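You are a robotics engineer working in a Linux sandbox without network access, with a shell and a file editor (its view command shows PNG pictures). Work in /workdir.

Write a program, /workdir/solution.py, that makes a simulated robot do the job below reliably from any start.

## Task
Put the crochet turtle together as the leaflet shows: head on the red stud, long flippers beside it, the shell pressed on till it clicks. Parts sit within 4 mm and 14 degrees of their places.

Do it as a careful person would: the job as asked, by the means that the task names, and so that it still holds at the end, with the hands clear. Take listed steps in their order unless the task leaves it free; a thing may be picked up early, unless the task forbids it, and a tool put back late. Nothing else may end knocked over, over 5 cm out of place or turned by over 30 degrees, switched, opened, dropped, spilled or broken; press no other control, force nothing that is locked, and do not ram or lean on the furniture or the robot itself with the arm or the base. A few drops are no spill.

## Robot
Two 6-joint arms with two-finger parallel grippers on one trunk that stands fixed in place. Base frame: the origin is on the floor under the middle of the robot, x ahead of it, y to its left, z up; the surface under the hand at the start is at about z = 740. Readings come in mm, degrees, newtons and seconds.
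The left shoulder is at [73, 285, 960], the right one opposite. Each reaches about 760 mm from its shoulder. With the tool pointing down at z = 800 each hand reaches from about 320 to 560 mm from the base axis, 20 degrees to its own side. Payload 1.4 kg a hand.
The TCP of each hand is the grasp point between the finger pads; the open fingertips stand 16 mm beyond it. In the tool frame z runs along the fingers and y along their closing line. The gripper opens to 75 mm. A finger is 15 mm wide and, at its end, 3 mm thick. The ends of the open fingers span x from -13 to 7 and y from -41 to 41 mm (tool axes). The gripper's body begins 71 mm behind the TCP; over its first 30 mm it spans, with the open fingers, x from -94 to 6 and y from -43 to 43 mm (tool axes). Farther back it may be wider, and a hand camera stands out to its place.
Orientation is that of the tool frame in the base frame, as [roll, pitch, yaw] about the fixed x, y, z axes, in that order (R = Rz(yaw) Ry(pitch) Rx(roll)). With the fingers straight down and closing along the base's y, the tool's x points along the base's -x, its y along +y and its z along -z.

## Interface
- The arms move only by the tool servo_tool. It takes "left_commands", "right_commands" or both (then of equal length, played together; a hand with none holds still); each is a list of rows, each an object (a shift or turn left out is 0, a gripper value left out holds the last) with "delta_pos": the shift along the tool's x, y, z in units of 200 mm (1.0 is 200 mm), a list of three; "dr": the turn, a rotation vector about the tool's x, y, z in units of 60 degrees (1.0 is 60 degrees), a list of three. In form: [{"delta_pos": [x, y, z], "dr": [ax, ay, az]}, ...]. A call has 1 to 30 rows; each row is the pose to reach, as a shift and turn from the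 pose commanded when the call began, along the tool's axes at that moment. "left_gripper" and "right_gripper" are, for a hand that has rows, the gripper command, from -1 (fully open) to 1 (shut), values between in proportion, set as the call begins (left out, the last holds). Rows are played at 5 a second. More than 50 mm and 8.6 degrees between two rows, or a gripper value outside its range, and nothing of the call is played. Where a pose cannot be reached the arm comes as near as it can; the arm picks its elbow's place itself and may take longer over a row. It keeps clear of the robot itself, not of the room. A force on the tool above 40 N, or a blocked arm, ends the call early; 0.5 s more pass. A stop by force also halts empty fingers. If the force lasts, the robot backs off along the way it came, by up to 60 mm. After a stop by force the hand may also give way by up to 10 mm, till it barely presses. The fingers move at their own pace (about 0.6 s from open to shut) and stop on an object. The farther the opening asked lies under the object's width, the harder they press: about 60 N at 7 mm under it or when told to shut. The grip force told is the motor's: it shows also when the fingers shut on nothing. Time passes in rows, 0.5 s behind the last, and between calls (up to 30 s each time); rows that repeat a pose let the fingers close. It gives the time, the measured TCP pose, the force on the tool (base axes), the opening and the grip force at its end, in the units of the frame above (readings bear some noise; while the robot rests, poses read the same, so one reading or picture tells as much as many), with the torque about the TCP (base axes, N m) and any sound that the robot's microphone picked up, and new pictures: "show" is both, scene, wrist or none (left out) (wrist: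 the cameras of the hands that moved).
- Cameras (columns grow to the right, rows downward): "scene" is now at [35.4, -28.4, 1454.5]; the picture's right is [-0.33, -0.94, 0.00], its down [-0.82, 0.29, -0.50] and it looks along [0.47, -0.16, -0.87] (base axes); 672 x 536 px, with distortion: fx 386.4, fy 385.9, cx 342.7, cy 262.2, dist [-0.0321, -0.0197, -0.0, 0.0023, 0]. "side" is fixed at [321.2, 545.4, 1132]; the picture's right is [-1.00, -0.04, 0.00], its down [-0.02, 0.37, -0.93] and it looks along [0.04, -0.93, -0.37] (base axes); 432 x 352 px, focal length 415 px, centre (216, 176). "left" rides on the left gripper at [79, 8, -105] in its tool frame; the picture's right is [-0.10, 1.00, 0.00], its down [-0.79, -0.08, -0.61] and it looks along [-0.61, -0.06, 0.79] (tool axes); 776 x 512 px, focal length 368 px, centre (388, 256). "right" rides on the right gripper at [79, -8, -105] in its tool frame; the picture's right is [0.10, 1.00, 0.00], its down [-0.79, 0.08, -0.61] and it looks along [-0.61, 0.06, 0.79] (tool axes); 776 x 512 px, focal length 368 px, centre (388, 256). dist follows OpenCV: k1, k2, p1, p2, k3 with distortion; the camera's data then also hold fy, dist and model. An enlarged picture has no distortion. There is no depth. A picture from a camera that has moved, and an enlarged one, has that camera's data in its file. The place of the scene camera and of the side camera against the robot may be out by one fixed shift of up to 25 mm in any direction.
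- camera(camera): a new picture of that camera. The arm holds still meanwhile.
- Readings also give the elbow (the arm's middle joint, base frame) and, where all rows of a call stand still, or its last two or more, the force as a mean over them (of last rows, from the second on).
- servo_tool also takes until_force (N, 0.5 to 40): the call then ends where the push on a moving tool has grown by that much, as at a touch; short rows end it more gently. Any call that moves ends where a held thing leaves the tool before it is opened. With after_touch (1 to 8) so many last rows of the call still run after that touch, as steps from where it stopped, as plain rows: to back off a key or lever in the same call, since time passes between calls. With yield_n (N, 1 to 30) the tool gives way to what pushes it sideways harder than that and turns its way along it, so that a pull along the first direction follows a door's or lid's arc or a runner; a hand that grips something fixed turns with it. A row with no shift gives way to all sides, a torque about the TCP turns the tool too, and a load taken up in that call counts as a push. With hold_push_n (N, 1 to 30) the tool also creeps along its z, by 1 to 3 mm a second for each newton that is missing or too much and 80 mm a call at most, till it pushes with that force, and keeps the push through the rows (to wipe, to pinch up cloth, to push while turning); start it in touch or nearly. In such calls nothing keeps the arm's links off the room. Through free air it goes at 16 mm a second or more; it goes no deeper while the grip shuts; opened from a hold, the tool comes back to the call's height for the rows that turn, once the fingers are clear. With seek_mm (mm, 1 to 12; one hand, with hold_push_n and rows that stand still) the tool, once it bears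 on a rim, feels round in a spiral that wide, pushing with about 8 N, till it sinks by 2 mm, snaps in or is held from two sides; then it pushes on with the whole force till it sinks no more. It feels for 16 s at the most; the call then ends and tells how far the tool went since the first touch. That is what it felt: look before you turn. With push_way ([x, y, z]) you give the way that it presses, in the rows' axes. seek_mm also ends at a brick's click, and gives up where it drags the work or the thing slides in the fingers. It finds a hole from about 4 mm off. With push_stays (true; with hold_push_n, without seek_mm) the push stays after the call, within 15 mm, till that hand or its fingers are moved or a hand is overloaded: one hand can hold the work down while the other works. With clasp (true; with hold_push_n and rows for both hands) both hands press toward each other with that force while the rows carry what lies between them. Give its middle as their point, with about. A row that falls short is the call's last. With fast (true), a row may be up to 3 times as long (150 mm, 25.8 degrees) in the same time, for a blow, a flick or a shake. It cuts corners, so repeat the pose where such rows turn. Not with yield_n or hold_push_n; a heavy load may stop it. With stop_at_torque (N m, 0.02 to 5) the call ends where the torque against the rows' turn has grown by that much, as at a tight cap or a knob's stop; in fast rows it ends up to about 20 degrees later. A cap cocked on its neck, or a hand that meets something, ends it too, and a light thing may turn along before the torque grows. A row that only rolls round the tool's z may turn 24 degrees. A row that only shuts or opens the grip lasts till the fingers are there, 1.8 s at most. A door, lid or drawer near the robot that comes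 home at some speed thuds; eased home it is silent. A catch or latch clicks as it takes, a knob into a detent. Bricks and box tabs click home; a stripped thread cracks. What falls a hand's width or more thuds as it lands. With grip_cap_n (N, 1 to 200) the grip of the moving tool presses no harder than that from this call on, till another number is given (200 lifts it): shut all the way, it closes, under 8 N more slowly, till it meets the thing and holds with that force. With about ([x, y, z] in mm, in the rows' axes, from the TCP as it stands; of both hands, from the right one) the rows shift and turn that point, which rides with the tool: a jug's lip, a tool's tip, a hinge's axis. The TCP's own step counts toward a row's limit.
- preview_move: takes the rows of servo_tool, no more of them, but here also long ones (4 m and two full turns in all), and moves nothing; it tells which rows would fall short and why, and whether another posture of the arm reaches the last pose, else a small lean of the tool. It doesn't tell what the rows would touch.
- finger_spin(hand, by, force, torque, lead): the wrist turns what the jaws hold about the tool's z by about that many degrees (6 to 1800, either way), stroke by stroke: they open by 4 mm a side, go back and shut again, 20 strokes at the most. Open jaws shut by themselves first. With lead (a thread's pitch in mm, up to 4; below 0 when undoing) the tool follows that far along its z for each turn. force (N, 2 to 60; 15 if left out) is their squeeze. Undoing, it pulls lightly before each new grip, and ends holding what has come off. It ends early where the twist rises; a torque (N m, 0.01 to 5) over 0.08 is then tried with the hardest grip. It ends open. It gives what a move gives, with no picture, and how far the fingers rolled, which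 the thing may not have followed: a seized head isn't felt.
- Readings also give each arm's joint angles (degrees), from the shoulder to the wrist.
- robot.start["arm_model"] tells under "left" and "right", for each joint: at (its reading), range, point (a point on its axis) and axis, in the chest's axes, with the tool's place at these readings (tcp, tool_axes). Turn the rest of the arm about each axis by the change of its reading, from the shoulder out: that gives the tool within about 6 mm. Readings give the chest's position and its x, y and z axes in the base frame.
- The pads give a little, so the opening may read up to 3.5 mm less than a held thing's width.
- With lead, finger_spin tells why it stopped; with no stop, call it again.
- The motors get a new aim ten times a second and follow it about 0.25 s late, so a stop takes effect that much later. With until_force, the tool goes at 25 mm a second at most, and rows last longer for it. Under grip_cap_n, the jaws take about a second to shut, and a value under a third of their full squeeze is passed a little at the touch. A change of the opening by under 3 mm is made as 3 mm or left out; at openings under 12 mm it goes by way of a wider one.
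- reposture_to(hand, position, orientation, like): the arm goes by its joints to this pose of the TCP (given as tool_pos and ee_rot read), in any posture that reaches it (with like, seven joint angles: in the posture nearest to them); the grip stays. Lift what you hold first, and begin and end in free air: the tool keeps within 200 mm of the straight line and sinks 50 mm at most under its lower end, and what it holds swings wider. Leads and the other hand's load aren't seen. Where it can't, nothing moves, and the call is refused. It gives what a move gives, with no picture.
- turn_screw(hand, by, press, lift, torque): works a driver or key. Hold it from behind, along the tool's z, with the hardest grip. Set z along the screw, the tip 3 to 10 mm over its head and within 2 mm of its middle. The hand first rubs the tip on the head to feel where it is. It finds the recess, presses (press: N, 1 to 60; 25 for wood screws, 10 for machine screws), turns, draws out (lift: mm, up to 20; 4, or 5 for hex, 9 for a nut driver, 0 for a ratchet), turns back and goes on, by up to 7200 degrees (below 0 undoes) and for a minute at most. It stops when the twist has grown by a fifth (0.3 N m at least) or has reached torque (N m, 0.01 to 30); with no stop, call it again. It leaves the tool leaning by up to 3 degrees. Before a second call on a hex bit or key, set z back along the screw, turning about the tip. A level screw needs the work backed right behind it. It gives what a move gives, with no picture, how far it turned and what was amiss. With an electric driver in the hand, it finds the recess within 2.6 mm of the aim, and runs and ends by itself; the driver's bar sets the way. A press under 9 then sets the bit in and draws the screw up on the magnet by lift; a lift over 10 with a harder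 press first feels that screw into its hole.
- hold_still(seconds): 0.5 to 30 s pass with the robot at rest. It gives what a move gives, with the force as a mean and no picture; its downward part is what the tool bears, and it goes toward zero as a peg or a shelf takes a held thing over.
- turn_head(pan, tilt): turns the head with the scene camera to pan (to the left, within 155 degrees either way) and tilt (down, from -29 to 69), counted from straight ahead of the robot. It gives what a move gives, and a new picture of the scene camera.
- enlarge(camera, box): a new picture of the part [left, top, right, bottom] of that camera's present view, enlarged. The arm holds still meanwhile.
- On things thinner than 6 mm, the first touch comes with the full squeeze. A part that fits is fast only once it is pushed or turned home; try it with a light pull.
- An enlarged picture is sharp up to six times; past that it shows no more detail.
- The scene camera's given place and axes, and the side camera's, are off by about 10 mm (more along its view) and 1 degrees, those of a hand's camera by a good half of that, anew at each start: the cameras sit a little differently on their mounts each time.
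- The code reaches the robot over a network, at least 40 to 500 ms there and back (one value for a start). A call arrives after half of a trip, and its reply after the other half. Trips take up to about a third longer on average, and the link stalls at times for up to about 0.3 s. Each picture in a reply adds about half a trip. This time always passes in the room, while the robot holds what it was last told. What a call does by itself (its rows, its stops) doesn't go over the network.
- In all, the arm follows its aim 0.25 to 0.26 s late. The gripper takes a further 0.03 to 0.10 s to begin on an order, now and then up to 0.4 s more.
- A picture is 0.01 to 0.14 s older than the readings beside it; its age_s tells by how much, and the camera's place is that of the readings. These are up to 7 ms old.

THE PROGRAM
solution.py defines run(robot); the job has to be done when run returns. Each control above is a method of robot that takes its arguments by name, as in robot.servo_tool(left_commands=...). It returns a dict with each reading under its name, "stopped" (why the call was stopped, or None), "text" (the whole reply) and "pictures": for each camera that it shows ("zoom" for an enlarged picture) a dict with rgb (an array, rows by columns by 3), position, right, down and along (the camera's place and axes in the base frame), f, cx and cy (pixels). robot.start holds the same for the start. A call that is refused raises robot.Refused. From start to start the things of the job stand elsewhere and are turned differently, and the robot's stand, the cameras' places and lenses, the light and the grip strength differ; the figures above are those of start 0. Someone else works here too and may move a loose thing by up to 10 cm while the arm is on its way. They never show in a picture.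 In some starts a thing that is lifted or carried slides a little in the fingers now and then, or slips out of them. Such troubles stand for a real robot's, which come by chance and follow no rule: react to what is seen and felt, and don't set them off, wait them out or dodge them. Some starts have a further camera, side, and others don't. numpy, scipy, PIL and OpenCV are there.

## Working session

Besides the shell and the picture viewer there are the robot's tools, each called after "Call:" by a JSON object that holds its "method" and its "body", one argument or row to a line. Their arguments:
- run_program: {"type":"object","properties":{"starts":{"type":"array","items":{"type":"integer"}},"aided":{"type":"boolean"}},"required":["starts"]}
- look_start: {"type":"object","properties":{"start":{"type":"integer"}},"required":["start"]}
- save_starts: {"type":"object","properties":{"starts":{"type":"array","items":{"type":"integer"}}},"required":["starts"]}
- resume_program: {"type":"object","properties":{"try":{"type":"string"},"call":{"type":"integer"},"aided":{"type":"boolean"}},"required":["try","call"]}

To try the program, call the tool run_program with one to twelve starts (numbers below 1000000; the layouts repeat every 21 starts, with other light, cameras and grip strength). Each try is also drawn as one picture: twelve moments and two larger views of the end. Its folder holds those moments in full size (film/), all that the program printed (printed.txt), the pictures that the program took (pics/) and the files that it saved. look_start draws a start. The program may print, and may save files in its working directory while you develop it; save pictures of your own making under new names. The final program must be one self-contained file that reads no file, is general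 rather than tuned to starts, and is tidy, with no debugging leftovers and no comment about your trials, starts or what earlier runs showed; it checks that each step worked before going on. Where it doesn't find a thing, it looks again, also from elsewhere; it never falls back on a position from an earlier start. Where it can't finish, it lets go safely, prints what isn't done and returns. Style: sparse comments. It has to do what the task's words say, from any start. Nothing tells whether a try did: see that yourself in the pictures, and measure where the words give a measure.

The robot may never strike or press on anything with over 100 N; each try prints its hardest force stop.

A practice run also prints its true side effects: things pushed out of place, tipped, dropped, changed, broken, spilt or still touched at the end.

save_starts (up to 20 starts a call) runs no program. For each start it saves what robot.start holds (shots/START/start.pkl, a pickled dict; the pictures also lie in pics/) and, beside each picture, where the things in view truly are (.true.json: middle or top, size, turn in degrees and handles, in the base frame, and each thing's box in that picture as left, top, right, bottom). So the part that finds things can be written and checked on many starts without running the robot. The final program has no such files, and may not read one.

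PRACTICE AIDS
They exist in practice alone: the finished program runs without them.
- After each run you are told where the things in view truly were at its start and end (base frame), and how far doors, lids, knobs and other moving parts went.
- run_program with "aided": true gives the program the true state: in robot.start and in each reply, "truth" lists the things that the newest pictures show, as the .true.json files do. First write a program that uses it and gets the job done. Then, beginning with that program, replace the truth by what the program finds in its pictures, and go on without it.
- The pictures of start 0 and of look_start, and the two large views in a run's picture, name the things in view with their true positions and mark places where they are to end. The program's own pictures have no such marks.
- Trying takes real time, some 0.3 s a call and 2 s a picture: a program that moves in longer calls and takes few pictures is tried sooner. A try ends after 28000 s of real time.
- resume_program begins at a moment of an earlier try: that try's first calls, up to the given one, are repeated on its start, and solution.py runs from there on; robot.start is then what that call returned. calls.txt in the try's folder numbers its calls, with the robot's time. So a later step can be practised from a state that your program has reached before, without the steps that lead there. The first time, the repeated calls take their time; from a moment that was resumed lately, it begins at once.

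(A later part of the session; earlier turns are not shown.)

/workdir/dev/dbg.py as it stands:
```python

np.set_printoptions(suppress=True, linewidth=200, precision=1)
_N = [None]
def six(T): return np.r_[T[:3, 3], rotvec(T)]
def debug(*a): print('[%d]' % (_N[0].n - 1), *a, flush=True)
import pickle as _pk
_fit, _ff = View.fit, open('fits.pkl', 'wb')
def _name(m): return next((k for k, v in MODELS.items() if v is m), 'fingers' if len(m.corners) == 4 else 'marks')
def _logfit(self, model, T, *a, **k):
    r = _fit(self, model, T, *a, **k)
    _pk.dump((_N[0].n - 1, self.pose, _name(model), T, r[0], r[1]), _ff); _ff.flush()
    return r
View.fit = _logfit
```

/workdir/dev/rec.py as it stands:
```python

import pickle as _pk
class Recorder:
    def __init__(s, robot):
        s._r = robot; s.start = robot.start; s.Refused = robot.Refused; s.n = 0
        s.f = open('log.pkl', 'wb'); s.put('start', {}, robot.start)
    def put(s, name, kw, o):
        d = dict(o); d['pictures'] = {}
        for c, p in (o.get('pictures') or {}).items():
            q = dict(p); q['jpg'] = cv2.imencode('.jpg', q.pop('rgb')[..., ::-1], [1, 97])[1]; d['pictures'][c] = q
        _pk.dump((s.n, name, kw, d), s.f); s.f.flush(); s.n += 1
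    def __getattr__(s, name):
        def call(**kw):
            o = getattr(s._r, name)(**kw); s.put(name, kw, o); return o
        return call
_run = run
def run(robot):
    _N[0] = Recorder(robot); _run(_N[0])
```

```bash
cd /workdir && ls && wc -l src/*.py && cat build.sh && cat src/a_shapes.py
```

```text
build.sh
dev
pics
runs
shots
solution.py
src
start0
v
  168 src/a_shapes.py
  204 src/b_vision.py
  191 src/c_hand.py
  168 src/d_table.py
  173 src/e_plan.py
  453 src/f_job.py
 1357 total
#!/bin/sh
cd /workdir
if [ "$1" = final ]; then cat src/[a-y]_*.py | grep -v '# DEBUG' > solution.py; else cat src/[a-y]_*.py dev/dbg.py dev/rec.py > solution.py; fi
python -m py_compile solution.py && wc -l solution.py; rm -rf __pycache__
"""Assembles the crochet turtle: head, long flippers, short flippers, tail, shell.

The head camera surveys the table. Every grasp and every fit is steered by a hand
camera, in whose pictures the outlines of small 3D models are matched.
Lengths are in mm, angles in degrees, poses are 4 x 4 matrices.
"""
from collections import Counter, namedtuple
from itertools import product

import cv2
import numpy as np
from numpy.linalg import inv, norm
from scipy import ndimage
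from scipy.spatial import ConvexHull
from scipy.spatial.transform import Rotation

TABLE = 740.0
FLOOR, STUD_TOP, STUD_RING, RIM_TOP = 10.2, 21.1, 40.0, 22.1
SEATS = [("head", 0), ("long", 54), ("long", -54), ("short", 130), ("short", -130), ("tail", 180)]
NAMES = dict(belly="belly", head="head", long="long flipper", short="short flipper", tail="tail", shell="shell")


class Trouble(Exception):
    pass


# Geometry

def frame(R=None, p=(0, 0, 0)):
    T = np.eye(4)
    T[:3, :3] = np.eye(3) if R is None else R
    T[:3, 3] = p
    return T


def rot(v):
    return cv2.Rodrigues(np.radians(np.asarray(v, float)))[0]


def rotvec(T):
    return Rotation.from_matrix(T[:3, :3]).as_rotvec(degrees=True)


def shift(x=0, y=0, z=0):
    return frame(None, (x, y, z))


def turn(x=0, y=0, z=0):
    return frame(rot([x, y, z]))


def flat(x, y, yaw, z=TABLE):
    return frame(rot([0, 0, yaw]), (x, y, z))


def apply(T, points):
    """Points moved by a pose, or by each of a stack of poses."""
    return np.asarray(points) @ T[..., :3, :3].swapaxes(-1, -2) + (T[:3, 3] if T.ndim == 2 else T[:, None, :3, 3])


def yaw_of(T):
    return np.degrees(np.arctan2(T[1, 0], T[0, 0]))


def tilt_of(T):
    return np.degrees(np.arccos(np.clip(T[2, 2], -1, 1)))


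def wrap(angle):
    return (angle + 180) % 360 - 180


def level(T):
    return flat(T[0, 3], T[1, 3], yaw_of(T))


# Models: sets of convex pieces. A tint is log brightness, log green/red, log blue/green.

TINTS = dict(wood=(-0.5, -0.42, -0.62), green=(-0.8, 0.35, -1.3), red=(-0.8, -1.7, 0.0),
             grey=(0.0, -0.1, -0.15), white=(0.05, -0.1, -0.15), top=(0.3, -0.1, -0.15),
             hole=(-0.5, -0.15, -0.2), cream=(0.0, -0.17, -0.38), red_hole=(-1.1, -1.5, -0.1),
             teal=(-1.1, 1.0, -0.15), yellow=(-0.4, -0.4, -1.4), pink=(-0.6, -1.7, 0.7),
             dark=(-3.5, -0.1, -0.1))
TINT_NAMES, TINT_TABLE = list(TINTS), np.array(list(TINTS.values()))


class Model:
    def __init__(self, pieces):
        self.tints = [TINT_NAMES.index(tint) for tint, _ in pieces]
        self.corners = [points for _, points in pieces]
        self.planes = [np.unique(ConvexHull(v).equations.round(6), axis=0) for v in self.corners]


def lathe(profile, x=0, y=0, n=20, arc=None):
    a = np.radians(np.linspace(*arc, n) if arc else np.arange(n) * 360 / n)
    return np.concatenate([np.c_[x + r * np.cos(a), y + r * np.sin(a), np.full(n, z)] for r, z in profile])


def disc(r, z, x=0, y=0, n=20):
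    return lathe([(r, z - 0.3), (r, z + 0.03)], x, y, n)


def bar(x0, x1, half, z0, z1):
    return np.array([(x, y, z) for x in (x0, x1) for y in (-half, half) for z in (z0, z1)], float)


def seat_pose(angle):
    return turn(z=angle) @ shift(x=STUD_RING)


def belly_model():
    pieces = [("cream", lathe([(55.7, 0), (60, 2.8), (60, FLOOR - 0.05)], n=48)), ("grey", disc(52, FLOOR, n=48)),
              ("white", lathe([(10.5, FLOOR), (10.5, 23)])), ("white", lathe([(5.2, 23), (5.2, 33), (3.8, 35)])),
              ("top", disc(3.8, 35))]
    rim = [(51.9, FLOOR), (51.9, 20.1), (54.3, RIM_TOP), (58.1, RIM_TOP), (60, 20.1), (60, FLOOR - 0.1)]
    angles = sorted(angle % 360 for _, angle in SEATS)
    for angle, following in zip(angles, angles[1:] + [360]):
        x, y = seat_pose(angle)[:2, 3]
        r = 4.0 if angle else 4.8
        pieces.append(("white" if angle else "red", lathe([(r, FLOOR), (r, 18.5), (r - 1.2, STUD_TOP)], x, y)))
        if angle:
            pieces.append(("top", disc(r - 1.15, STUD_TOP, x, y)))
        ends = np.linspace(angle + 9.35, following - 9.35, 5)
        pieces += [("cream", lathe(rim, n=3, arc=arc)) for arc in zip(ends, ends[1:])]
    return Model(pieces)


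def limb_model(end, half, high, middle, power, blunt, taper, red=False):
    """The origin lies on the table under the eyelet, with x towards the crocheted body."""
    u = -np.cos(np.linspace(0.06, np.pi - 0.06, 21))[:, None]
    a = np.radians(np.arange(0, 360, 18))
    girth = (1 - abs(u) ** power) ** (1 / blunt) * (1 + taper * u - 0.03 * u * u)
    x = 23.2 + (u + 1) / 2 * (end - 23.2) + 0 * a
    body = np.stack([x, half * girth * np.cos(a), np.maximum(middle + high * girth * np.sin(a), 0)], -1)
    outer, inner, top, tint = (9.5, 5.45, 16.7, "red") if red else (8.6, 4.38, 17.1, "white")
    pieces = [("green", body.reshape(-1, 3)), (tint, lathe([(outer, 10.9), (outer, top)], n=28)),
              (tint, bar(inner + 1, 31.8, 6.2 if red else 6.5, 10.9, top)),
              ("red_hole" if red else "hole", disc(inner, top + 0.05))]
    if not red:
        pieces += [("top", disc(outer + 0.01, top, n=28)), ("top", bar(inner + 1, 31.81, 6.51, top - 0.3, top + 0.03))]
    return Model(pieces)


def shell_model():
    dome = [(60.3, 0), (60.3, 3.8), (58.7, 11), (52.9, 21.2), (43.7, 26.9), (30.4, 33.5), (9, 39.4)]
    pieces = [("teal", lathe(dome, n=48)), ("pink", lathe([(11.4, 38.5), (13.9, 43.8), (14.3, 54.8), (9, 60.6)]))]
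    for r, z in (60.1, 3.8), (45.9, 25.6):
        cord = [(r + 2.4 * np.cos(b), z + 2.4 * np.sin(b)) for b in np.radians(np.arange(0, 360, 45))]
        pieces += [("yellow", lathe(cord, n=3, arc=(a, a + 20))) for a in range(0, 360, 20)]
    return Model(pieces)


def finger_sections(opening):
    sections = [(-6.2, 6.0, 0.1, 2.7, 12.5), (-28, 5.8, 0.8, 7.5, -13.5), (-51.5, 6.3, 2.4, 23.9, -53.6)]
    one = np.array([[(back, inner, z), (front, inner, z), (front, outer, z), (back + 5, outer, z)]
                    for back, front, inner, outer, z in sections]) + [0, opening / 2, 0]
    return one, one * [1, -1, 1]


def finger_model(opening):
    return Model([("dark", f[i:i + 2].reshape(-1, 3)) for f in finger_sections(opening) for i in (0, 1)])


MODELS = dict(belly=belly_model(), shell=shell_model(),
              head=limb_model(72.6, 21.1, 22.9, 14.8, 1.89, 3.26, 0, red=True),
              long=limb_model(88.7, 15.75, 11.5, 7.9, 2.23, 3.25, -0.15),
              short=limb_model(62.8, 15.25, 12.2, 8.2, 2.07, 2.99, 0),
              tail=limb_model(65.0, 9.1, 7.95, 8.0, 2.13, 3.22, -0.53))
```

```bash
cd /workdir && cat src/b_vision.py src/c_hand.py
```

```text
# Matching models to pictures

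class View:
    def __init__(self, picture, pose):
        self.pose, self.back = pose, inv(pose)
        self.f, self.centre = picture["f"], np.array([picture["cx"], picture["cy"]]) - 0.5
        self.size = np.array(picture["rgb"].shape[1::-1])
        rgb = cv2.GaussianBlur(picture["rgb"].astype(np.float32), (0, 0), 1.0) + 4
        self.tint = np.log(np.dstack([rgb.mean(2), rgb[..., 1] / rgb[..., 0], rgb[..., 2] / rgb[..., 1]]))

    def project(self, T, points):
        P = apply(self.back @ T, points)
        return P[..., :2] / np.maximum(P[..., 2:], 1) * self.f + self.centre, P[..., 2]

    def inside(self, pixels):
        return ((pixels > 4) & (pixels < self.size - 5)).all(-1)

    def sample(self, pixels):
        pixels = pixels.astype(np.float32)
        return cv2.remap(self.tint, pixels[..., 0], pixels[..., 1], cv2.INTER_LINEAR, borderMode=cv2.BORDER_REPLICATE)

    def cast(self, things, pixels):
        """Depth and tint of the nearest piece at each pixel."""
        depth, seen = np.full(len(pixels), 1e9), np.zeros(len(pixels), int)
        rays = np.c_[(pixels - self.centre) / self.f, np.ones(len(pixels))]
        for model, T in things:
            eye = inv(T) @ self.pose
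            for corners, planes, tint in zip(model.corners, model.planes, model.tints):
                q = self.project(T, corners)[0]
                i = np.flatnonzero(((pixels >= q.min(0)) & (pixels <= q.max(0))).all(1))
                if len(i):
                    slope = rays[i] @ eye[:3, :3].T @ planes[:, :3].T
                    t = -(planes @ eye[:, 3]) / (slope + 1e-12)
                    near, far = np.where(slope < 0, t, 0).max(1), np.where(slope >= 0, t, 1e9).min(1)
                    hit = (near < far) & (near < depth[i])
                    depth[i[hit]], seen[i[hit]] = near[hit], tint
        return depth, seen

    def outline(self, model, T, others):
        """Visible edge points of a model, their normals in the picture and the change of tint across them."""
        found = []
        for corners, tint in zip(model.corners, model.tints):
            q, depth = self.project(T, corners)
            a = cv2.convexHull(q.astype(np.float32), returnPoints=False)[:, 0]
            b = np.roll(a, -1)
            side = q[b] - q[a]
            length = norm(side, axis=1) + 1e-9
            run = np.r_[0, np.cumsum(length)]
            count = int(np.clip(run[-1] * depth.mean() / self.f / 1.2, 0, 400)) + 4
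            s = (np.arange(count) + 0.5) / count * run[-1]
            i = np.searchsorted(run, s) - 1
            t = ((s - run[i]) / length[i])[:, None]
            found.append(np.c_[corners[a[i]] * (1 - t) + corners[b[i]] * t,
                               side[i, ::-1] * [1, -1] / length[i, None], np.full(count, tint)])
        found = np.concatenate(found)
        found = found[self.inside(self.project(T, found[:, :3])[0])]
        points, normals, own = found[:, :3], found[:, 3:5], found[:, 5]
        q, depth = self.project(T, points)
        nudge = normals * 0.45 * self.f / depth[:, None]
        behind, seen = self.cast([(model, T), *others], np.r_[q - nudge, q + nudge])
        inner, outer = seen.reshape(2, -1)
        change = TINT_TABLE[inner] - TINT_TABLE[outer]
        keep = (inner == own) & (norm(change, axis=1) > 0.1) & (behind[len(q):] > depth - 1)
        keep &= outer != TINT_NAMES.index("dark")
        return points[keep], normals[keep], change[keep]

    def edges(self, T, points, normals, change, reach):
        """The best matching edge within reach of each point, and how clear it is."""
        q, depth = self.project(T, points)
        scale = self.f / depth.mean()
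        pitch = max(0.5, reach * scale / 24)
        k = int(reach * scale / pitch) + 4
        s = np.arange(-k, k + 1) * pitch
        line = q[:, None] + normals[:, None] * s[:, None]
        aside = normals[:, None, ::-1] * [1, -1] * 0.35 * scale
        profile = (self.sample(line) + self.sample(line + aside) + self.sample(line - aside)) / 3
        p = np.einsum("nsc,nc->ns", profile, edge_filter(change))
        d, s = p[:, :-4] + p[:, 1:-3] - p[:, 3:-1] - p[:, 4:], s[2:-2]
        i, j = np.arange(len(d)), np.argmax(d[:, 1:-1] * (1 - 0.4 * (s[1:-1] / s[-1]) ** 2), 1) + 1
        a, b, c = d[i, j - 1], d[i, j], d[i, j + 1]
        at = s[j] + pitch * np.clip(0.5 * (a - c) / np.minimum(a - 2 * b + c, -1e-6), -0.5, 0.5)
        return q + normals * at[:, None], (b >= np.maximum(a, c)) * np.clip(3 * b - 0.2, 0, 1)

    def fit(self, model, T, reaches=(3, 2, 1.2, 0.8), slack=(20, 20, 20, 5, 5, 20), others=()):
        """Refines a pose; the score is the share of the outline that lies on edges."""
        first, prior = T, 1 / np.array(slack, float) ** 2
        for reach in reaches:
            points, normals, change = self.outline(model, T, others)
            if len(points) < 40:
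                return first, 0.0
            goal, clear = self.edges(T, points, normals, change, reach)
            for step in range(6):
                q, depth = self.project(T, points)
                mm = depth.mean() / self.f
                miss = ((goal - q) * normals).sum(1) * mm
                pull = np.c_[normals * self.f, -(normals * (q - self.centre)).sum(1)] / depth[:, None]
                pull = pull @ (self.back @ T)[:3, :3] * mm
                J = np.c_[pull, np.radians(np.cross(points, pull))]
                spread = reach * max(0.15, 0.6 ** (step + 1))
                weight = clear / (1 + (miss / spread) ** 2) ** 2 / spread ** 2 / 6
                home = inv(T) @ first
                x = np.linalg.solve(J.T @ (J * weight[:, None]) + np.diag(prior),
                                    J.T @ (weight * miss) + prior * np.r_[home[:3, 3], rotvec(home)])
                T = T @ frame(rot(x[3:]), x[:3])
        return T, float(np.mean(clear * (abs(miss) < max(0.4, 0.8 * mm))))

    def scan(self, model, T, span, others):
        """The three likeliest poses within a span of T, sliding and turning a little on the table."""
        points, normals, change = (a[::3] for a in self.outline(model, T, others))
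        if len(points) < 15:
            return [T]
        middle, steps = points.mean(0), np.arange(-span, span + 1, 2.5)
        poses = np.array([T @ shift(*middle) @ turn(z=yaw) @ shift(*-middle) for yaw in (-6, 0, 6)])
        poses = (np.array([shift(x, y) for x, y in product(steps, steps)])[:, None] @ poses).reshape(-1, 4, 4)
        q, depth = self.project(poses, points)
        aside = normals * 2 * self.f / depth.mean()
        match = ((self.sample(q - aside) - self.sample(q + aside)) * edge_filter(change)).sum(-1)
        score, best = np.clip(match, -0.3, 0.6).mean(1), []
        for _ in range(3):
            best.append(poses[score.argmax()])
            score[norm((poses - best[-1])[:, :2, 3], axis=1) < 8] = -1
        return best

    def search(self, model, T, span, others=(), slack=(20, 20, 20, 2, 2, 20)):
        """As fit, for a part that may be a span away."""
        best = T, 0.0
        for T in self.scan(model, T, span, others) if span else [T]:
            if span:
                T, _ = self.fit(model, T, (6, 4), np.minimum(slack, (20, 20, 8, slack[3] / 2, slack[4] / 2, 10)), others)
            best = max(best, self.fit(model, T, (4, 2.5, 1.5, 0.9), slack, others), key=by_score)
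            if best[1] > 0.55:
                break
        return best


def by_score(found):
    return found[1]


def edge_filter(change):
    """Weights that turn an expected change of tint into 1, going by colour where there is any."""
    coloured = norm(change[:, 1:], axis=1) > 0.15
    change = change * np.where(coloured[:, None], [0.15, 1, 1], [1, 0.3, 0.3])
    return change / (change ** 2).sum(1)[:, None]


def told_pose(picture):
    axes = np.c_[picture["right"], picture["down"], picture["along"]]
    return frame(Rotation.from_matrix(axes).as_matrix(), picture["position"])


def zoom(robot, camera, whole, points):
    """An enlarged picture that takes in the given points (camera axes) as far as the view allows."""
    size = np.array(whole["rgb"].shape[1::-1])
    q = points[:, :2] / np.maximum(points[:, 2:], 20) * whole["f"] + [whole["cx"], whole["cy"]]
    q = np.clip(q, 0, size)
    half = size / 2 * np.clip((np.ptp(q, axis=0) / size).max(), 0.17, 1)
    middle = np.clip((q.min(0) + q.max(0)) / 2, half, size - half)
    box = [int(round(v)) for v in np.r_[middle - half, middle + half]]
    return robot.enlarge(camera=camera, box=box)["pictures"]["zoom"]


class Calibration:
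    """A Kalman filter for an arm's joint offsets and the places of the things that its camera has sighted.

    Things lie level on the table and stay put, so each sighting tells something about the arm.
    """

    def __init__(self):
        self.x = np.zeros(6)
        self.cov = np.diag(np.square([0.7, 1, 1, 1.8, 1.8, 3]))
        self.marks = {}

    @property
    def offsets(self):
        return self.x[:6]

    def forget(self, name):
        self.marks.pop(name, None)

    def mark(self, name, T):
        self.marks[name] = np.arange(3) + len(self.x)
        self.x = np.r_[self.x, T[:2, 3], yaw_of(T)]
        self.cov = np.pad(self.cov, (0, 3))
        self.cov[-3:, -3:] = np.eye(3) * 1e4

    def update(self, name, T, J, noise):
        """J tells how the offsets shift and turn the sighted pose T."""
        for _ in range(2):
            if name not in self.marks:
                self.mark(name, T)
            x, y, yaw = self.x[self.marks[name]]
            miss = np.r_[x - T[0, 3], y - T[1, 3], TABLE - T[2, 3], np.degrees([T[1, 2], -T[0, 2]]),
                         wrap(yaw - yaw_of(T))]
            H = np.pad(J, ((0, 0), (0, len(self.x) - 6)))
            H[[0, 1, 5], self.marks[name]] = -1
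            S = H @ self.cov @ H.T + np.diag(np.square(noise))
            if miss @ np.linalg.solve(S, miss) < 25:
                gain = self.cov @ H.T @ inv(S)
                self.x, self.cov = self.x + gain @ miss, self.cov - gain @ S @ gain.T
                return
            self.forget(name)


# The arms

DOWN = turn(y=180)


class Hand:
    """One arm. Its poses are true ones: readings corrected by the calibration."""

    def __init__(self, robot, name):
        self.robot, self.name, self.calibration = robot, name, Calibration()
        arm = robot.start["arm_model"][name]
        joints = [i for i, (low, high) in enumerate(arm["range"]) if high > low]
        point, tool = np.array(arm["point"])[joints], np.array(arm["tool_axes"])
        wrist = point[5] + tool[2] * ((point[4] - point[5]) @ tool[2])
        self.base = np.r_[point[0, :2], point[1, 2]] + robot.start["chest position"]
        self.reach_out = norm((point[1] - point[0])[:2])
        self.links = norm(point[2] - point[1]), norm(point[3] - point[2]), norm(wrist - point[3])
        self.tip = tool @ (arm["tcp"] - wrist) * [1, 0, 1]
        self.note(robot.start)
        self.aim = self.read
        # Limits in the geometric angles of joints(); the elbow keeps off its stretched pose.
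        spare = np.array(arm["range"])[joints] - np.array(arm["at"])[joints, None]
        self.limits = self.joints(self.read)[:, None] + spare
        self.limits[0], self.limits[4], self.limits[5] = (-110, 110), (-85, 85), arm["range"][joints[5]]
        self.limits[2, 0] = 10
        self.whole = robot.start["pictures"][name]
        self.mount, self.certainty = inv(self.read) @ told_pose(self.whole), 0.4
        self.rest = shift(330, self.base[1], 1130) @ turn(y=-50) @ DOWN
        self.load = self.held = self.clarity = self.origin = self.taken_at = None
        self.clicked = False

    def note(self, reply):
        R = Rotation.from_euler("xyz", reply[self.name + "_ee_rot"], degrees=True).as_matrix()
        self.read = frame(R, reply[self.name + "_tool_pos"])
        self.opening, self.force = reply[self.name + "_opening"], reply[self.name + "_ft_force"]

    def wrist(self, T):
        return T[..., :3, 3] - T[..., :3, :3] @ self.tip - self.base

    def joints(self, T):
        """Inverse kinematics for a pose or a stack of poses."""
        w, x, z = self.wrist(T), T[..., :3, 0], T[..., :3, 2]
        swing = np.arctan2(w[..., 1], w[..., 0])
        c, s = np.cos(swing), np.sin(swing)
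        pitch = np.arctan2(z[..., 0] * c + z[..., 1] * s, z[..., 2]) % (2 * np.pi)
        side = np.arcsin(z[..., 0] * s - z[..., 1] * c)
        hinge = np.stack([np.cos(pitch) * c, np.cos(pitch) * s, -np.sin(pitch)], -1)
        roll = np.arctan2((np.cross(hinge, x) * z).sum(-1), (hinge * x).sum(-1))
        upper, fore, last = self.links
        r = np.hypot(w[..., 0], w[..., 1]) - self.reach_out - last * np.sin(pitch)
        h = w[..., 2] - last * np.cos(pitch)
        elbow = np.arccos(np.clip((r * r + h * h - upper ** 2 - fore ** 2) / (2 * upper * fore), -1, 1))
        shoulder = np.arctan2(r, h) - np.arctan2(fore * np.sin(elbow), upper + fore * np.cos(elbow))
        return np.degrees(np.stack([swing, shoulder, elbow, pitch - shoulder - elbow, side, roll], -1))

    def outline(self, T, points):
        """Points of the tool at each pose, and with them the side of the forearm that faces the wall."""
        q = np.radians(self.joints(T))
        swing, pitch = q[..., 0], q[..., 1:4].sum(-1)
        link = np.stack([np.sin(pitch) * np.cos(swing), np.sin(pitch) * np.sin(swing), np.cos(pitch)], -1)
        forearm = self.base + self.wrist(T) - self.links[2] * link - [0, 75, 0]
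        return np.concatenate([apply(T, points), forearm[..., None, :]], -2)

    def chain(self, q):
        """The tool's pose, and a point and the direction of each joint's axis."""
        steps = [self.base, (self.reach_out, 0, 0), *[(0, 0, link) for link in self.links], (0, 0, 0)]
        T, points, axes = np.eye(4), [], []
        for step, axis, angle in zip(steps, (2, 1, 1, 1, 0, 2), q):
            T = T @ frame(rot(np.eye(3)[axis] * angle), step)
            points.append(T[:3, 3])
            axes.append(T[:3, axis])
        return T @ shift(*self.tip), np.array(points), np.array(axes)

    def corrected(self, T, sign=1):
        q = self.joints(T)
        return self.chain(q + sign * self.calibration.offsets)[0] @ inv(self.chain(q)[0]) @ T

    @property
    def pose(self):
        return self.corrected(self.read)

    def spare(self, T):
        """Degrees left to the nearest joint limit."""
        q = self.joints(T)
        read = q - self.calibration.offsets
        left = np.minimum(read - self.limits[:, 0], self.limits[:, 1] - read)
        left[..., 2] = np.minimum(left[..., 2], q[..., 2] - self.limits[2, 0]) / 2
        return left.min(-1)

    def play(self, poses, opening=None, **options):
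        """Plays poses, given as the robot reads them."""
        if opening is not None:
            options[self.name + "_gripper"] = float(np.clip(1 - opening / 37.5, -1, 1))
        for i in range(0, len(poses), 22):
            chunk = poses[i:i + 22]
            rows = [dict(delta_pos=(T[:3, 3] / 200).tolist(), dr=(rotvec(T) / 60).tolist())
                    for T in inv(self.aim) @ chunk]
            reply = self.robot.servo_tool(**{self.name + "_commands": rows}, **options)
            self.note(reply)
            self.aim = self.read if reply["stopped"] or "out of reach" in reply["text"] else chunk[-1]
            if "out of reach" in reply["text"]: debug('SHORT', reply["text"][reply["text"].index("out of reach"):][:200])  # DEBUG
            if reply.get("heard"): debug('HEARD', reply["heard"])  # DEBUG
            self.clicked |= any(sound in str(reply.get("heard")) for sound in ("snap", "click"))
            if reply["stopped"]:
                raise Trouble(f"the {self.name} arm was stopped: {reply['stopped']}")
            if "leant on" in reply["text"]:
                raise Trouble(f"the {self.name} arm touched something")

    def between(self, a, b, pace):
        """Rows from a to b, with the wrist on an arc round the shoulder."""
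        qa, qb, wa, wb = self.joints(a), self.joints(b), self.wrist(a), self.wrist(b)
        dq = qb - qa
        angle = np.hypot(abs(dq[0]) + abs(dq[5]), abs(dq[1:4].sum()) + abs(dq[4]))
        count = int(max((norm(wb - wa) + 1.5 * angle) / pace, angle / 7.5)) + 1
        rows = []
        for t in np.arange(1, count) / count:
            q = qa + t * dq
            R = self.chain(q)[0][:3, :3]
            r = (1 - t) * norm(wa[:2]) + t * norm(wb[:2])
            w = np.array([r * np.cos(np.radians(q[0])), r * np.sin(np.radians(q[0])), wa[2] + t * (wb[2] - wa[2])])
            rows.append(frame(R, self.base + w + R @ self.tip))
        return rows + [b]

    def path(self, poses, pace):
        return [T for a, b in zip(poses, poses[1:]) for T in self.between(a, b, pace)]

    def go(self, *targets, pace=30, opening=None):
        rows = self.path([self.aim] + [self.corrected(T, -1) for T in targets], pace)
        self.play(rows + rows[-1:], opening)
        if norm((self.read - rows[-1])[:3, 3]) > 30:
            raise Trouble(f"the {self.name} arm fell short")

    def drawn_in(self, T):
        """The same posture of the wrist, in the middle of the arm's working space."""
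        w = self.wrist(T)
        swing = turn(z=-22 * np.sign(self.base[1]) - self.joints(T)[0])
        inward = np.r_[w[:2], 0] * (340 / norm(w[:2]) - 1)
        return shift(*self.base) @ swing @ shift(*inward - self.base) @ T

    def nudge(self, T, point=(0, 0, 0), pace=4, opening=None):
        """Turns and shifts the aim by what the tool lacks to the pose T, exactly so for one point of it."""
        want = self.corrected(T, -1)
        R = want[:3, :3] @ self.read[:3, :3].T
        goal = frame(R, apply(want, point) - R @ apply(self.read, point)) @ self.aim
        self.play(self.between(self.aim, goal, pace) + [goal], opening)

    def creep(self, step, pace=4):
        goal = shift(*step) @ self.aim
        self.play(self.between(self.aim, goal, pace) + [goal])

    def settle(self, T, point=(0, 0, 0), within=(1, 1), tries=4):
        """Works against the joints' friction till a point of the tool is in place, across and in height."""
        for _ in range(tries):
            miss = apply(T, point) - apply(self.pose, point)
            if norm(miss) > 25 or norm(miss[:2]) < within[0] and abs(miss[2]) < within[1]:
                break
            self.creep(0.8 * miss)

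    def grip(self, opening, rows=3, **options):
        self.play([self.aim] * rows, opening, **options)

    def look(self, points):
        picture = zoom(self.robot, self.name, self.whole, apply(inv(self.pose @ self.mount), points))
        return View(picture, self.pose @ self.mount)

    def fingers(self):
        return finger_model(self.opening), self.pose

    def calibrate(self):
        """Finds where the camera sits from the outline of the open fingers; returns whether that was clear."""
        view = self.look(apply(self.pose, bar(-40, 15, 70, -30, 25)))
        model, slack = finger_model(self.opening), (12, 12, 12, 0.4, 0.4, 0.4)
        for (x, y), z in product([(0, 0), (6, 0), (-6, 0), (0, 6), (0, -6)], (0, 10, -10, 20, -20)):
            T, _ = view.fit(model, view.pose @ shift(x, y, z) @ view.back @ self.pose, (12, 8, 5), slack)
            T, score = view.fit(model, T, (4, 2.5, 1.5, 0.9), slack)
            if score > self.certainty:
                self.mount, self.certainty = inv(T) @ view.pose, score
            if score > 0.62:
                break
        debug('calibrate', self.name, self.certainty, self.mount[:3, 3])  # DEBUG
        return self.certainty > 0.58

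    def learn(self, name, T, noise):
        """Feeds a sighting to the calibration and returns it as it reads afterwards."""
        relative = inv(self.pose) @ T
        _, points, axes = self.chain(self.joints(self.pose))
        J = np.c_[np.radians(np.cross(axes, T[:3, 3] - points)), axes].T
        self.calibration.update(name, T, J, noise)
        return self.pose @ relative
```

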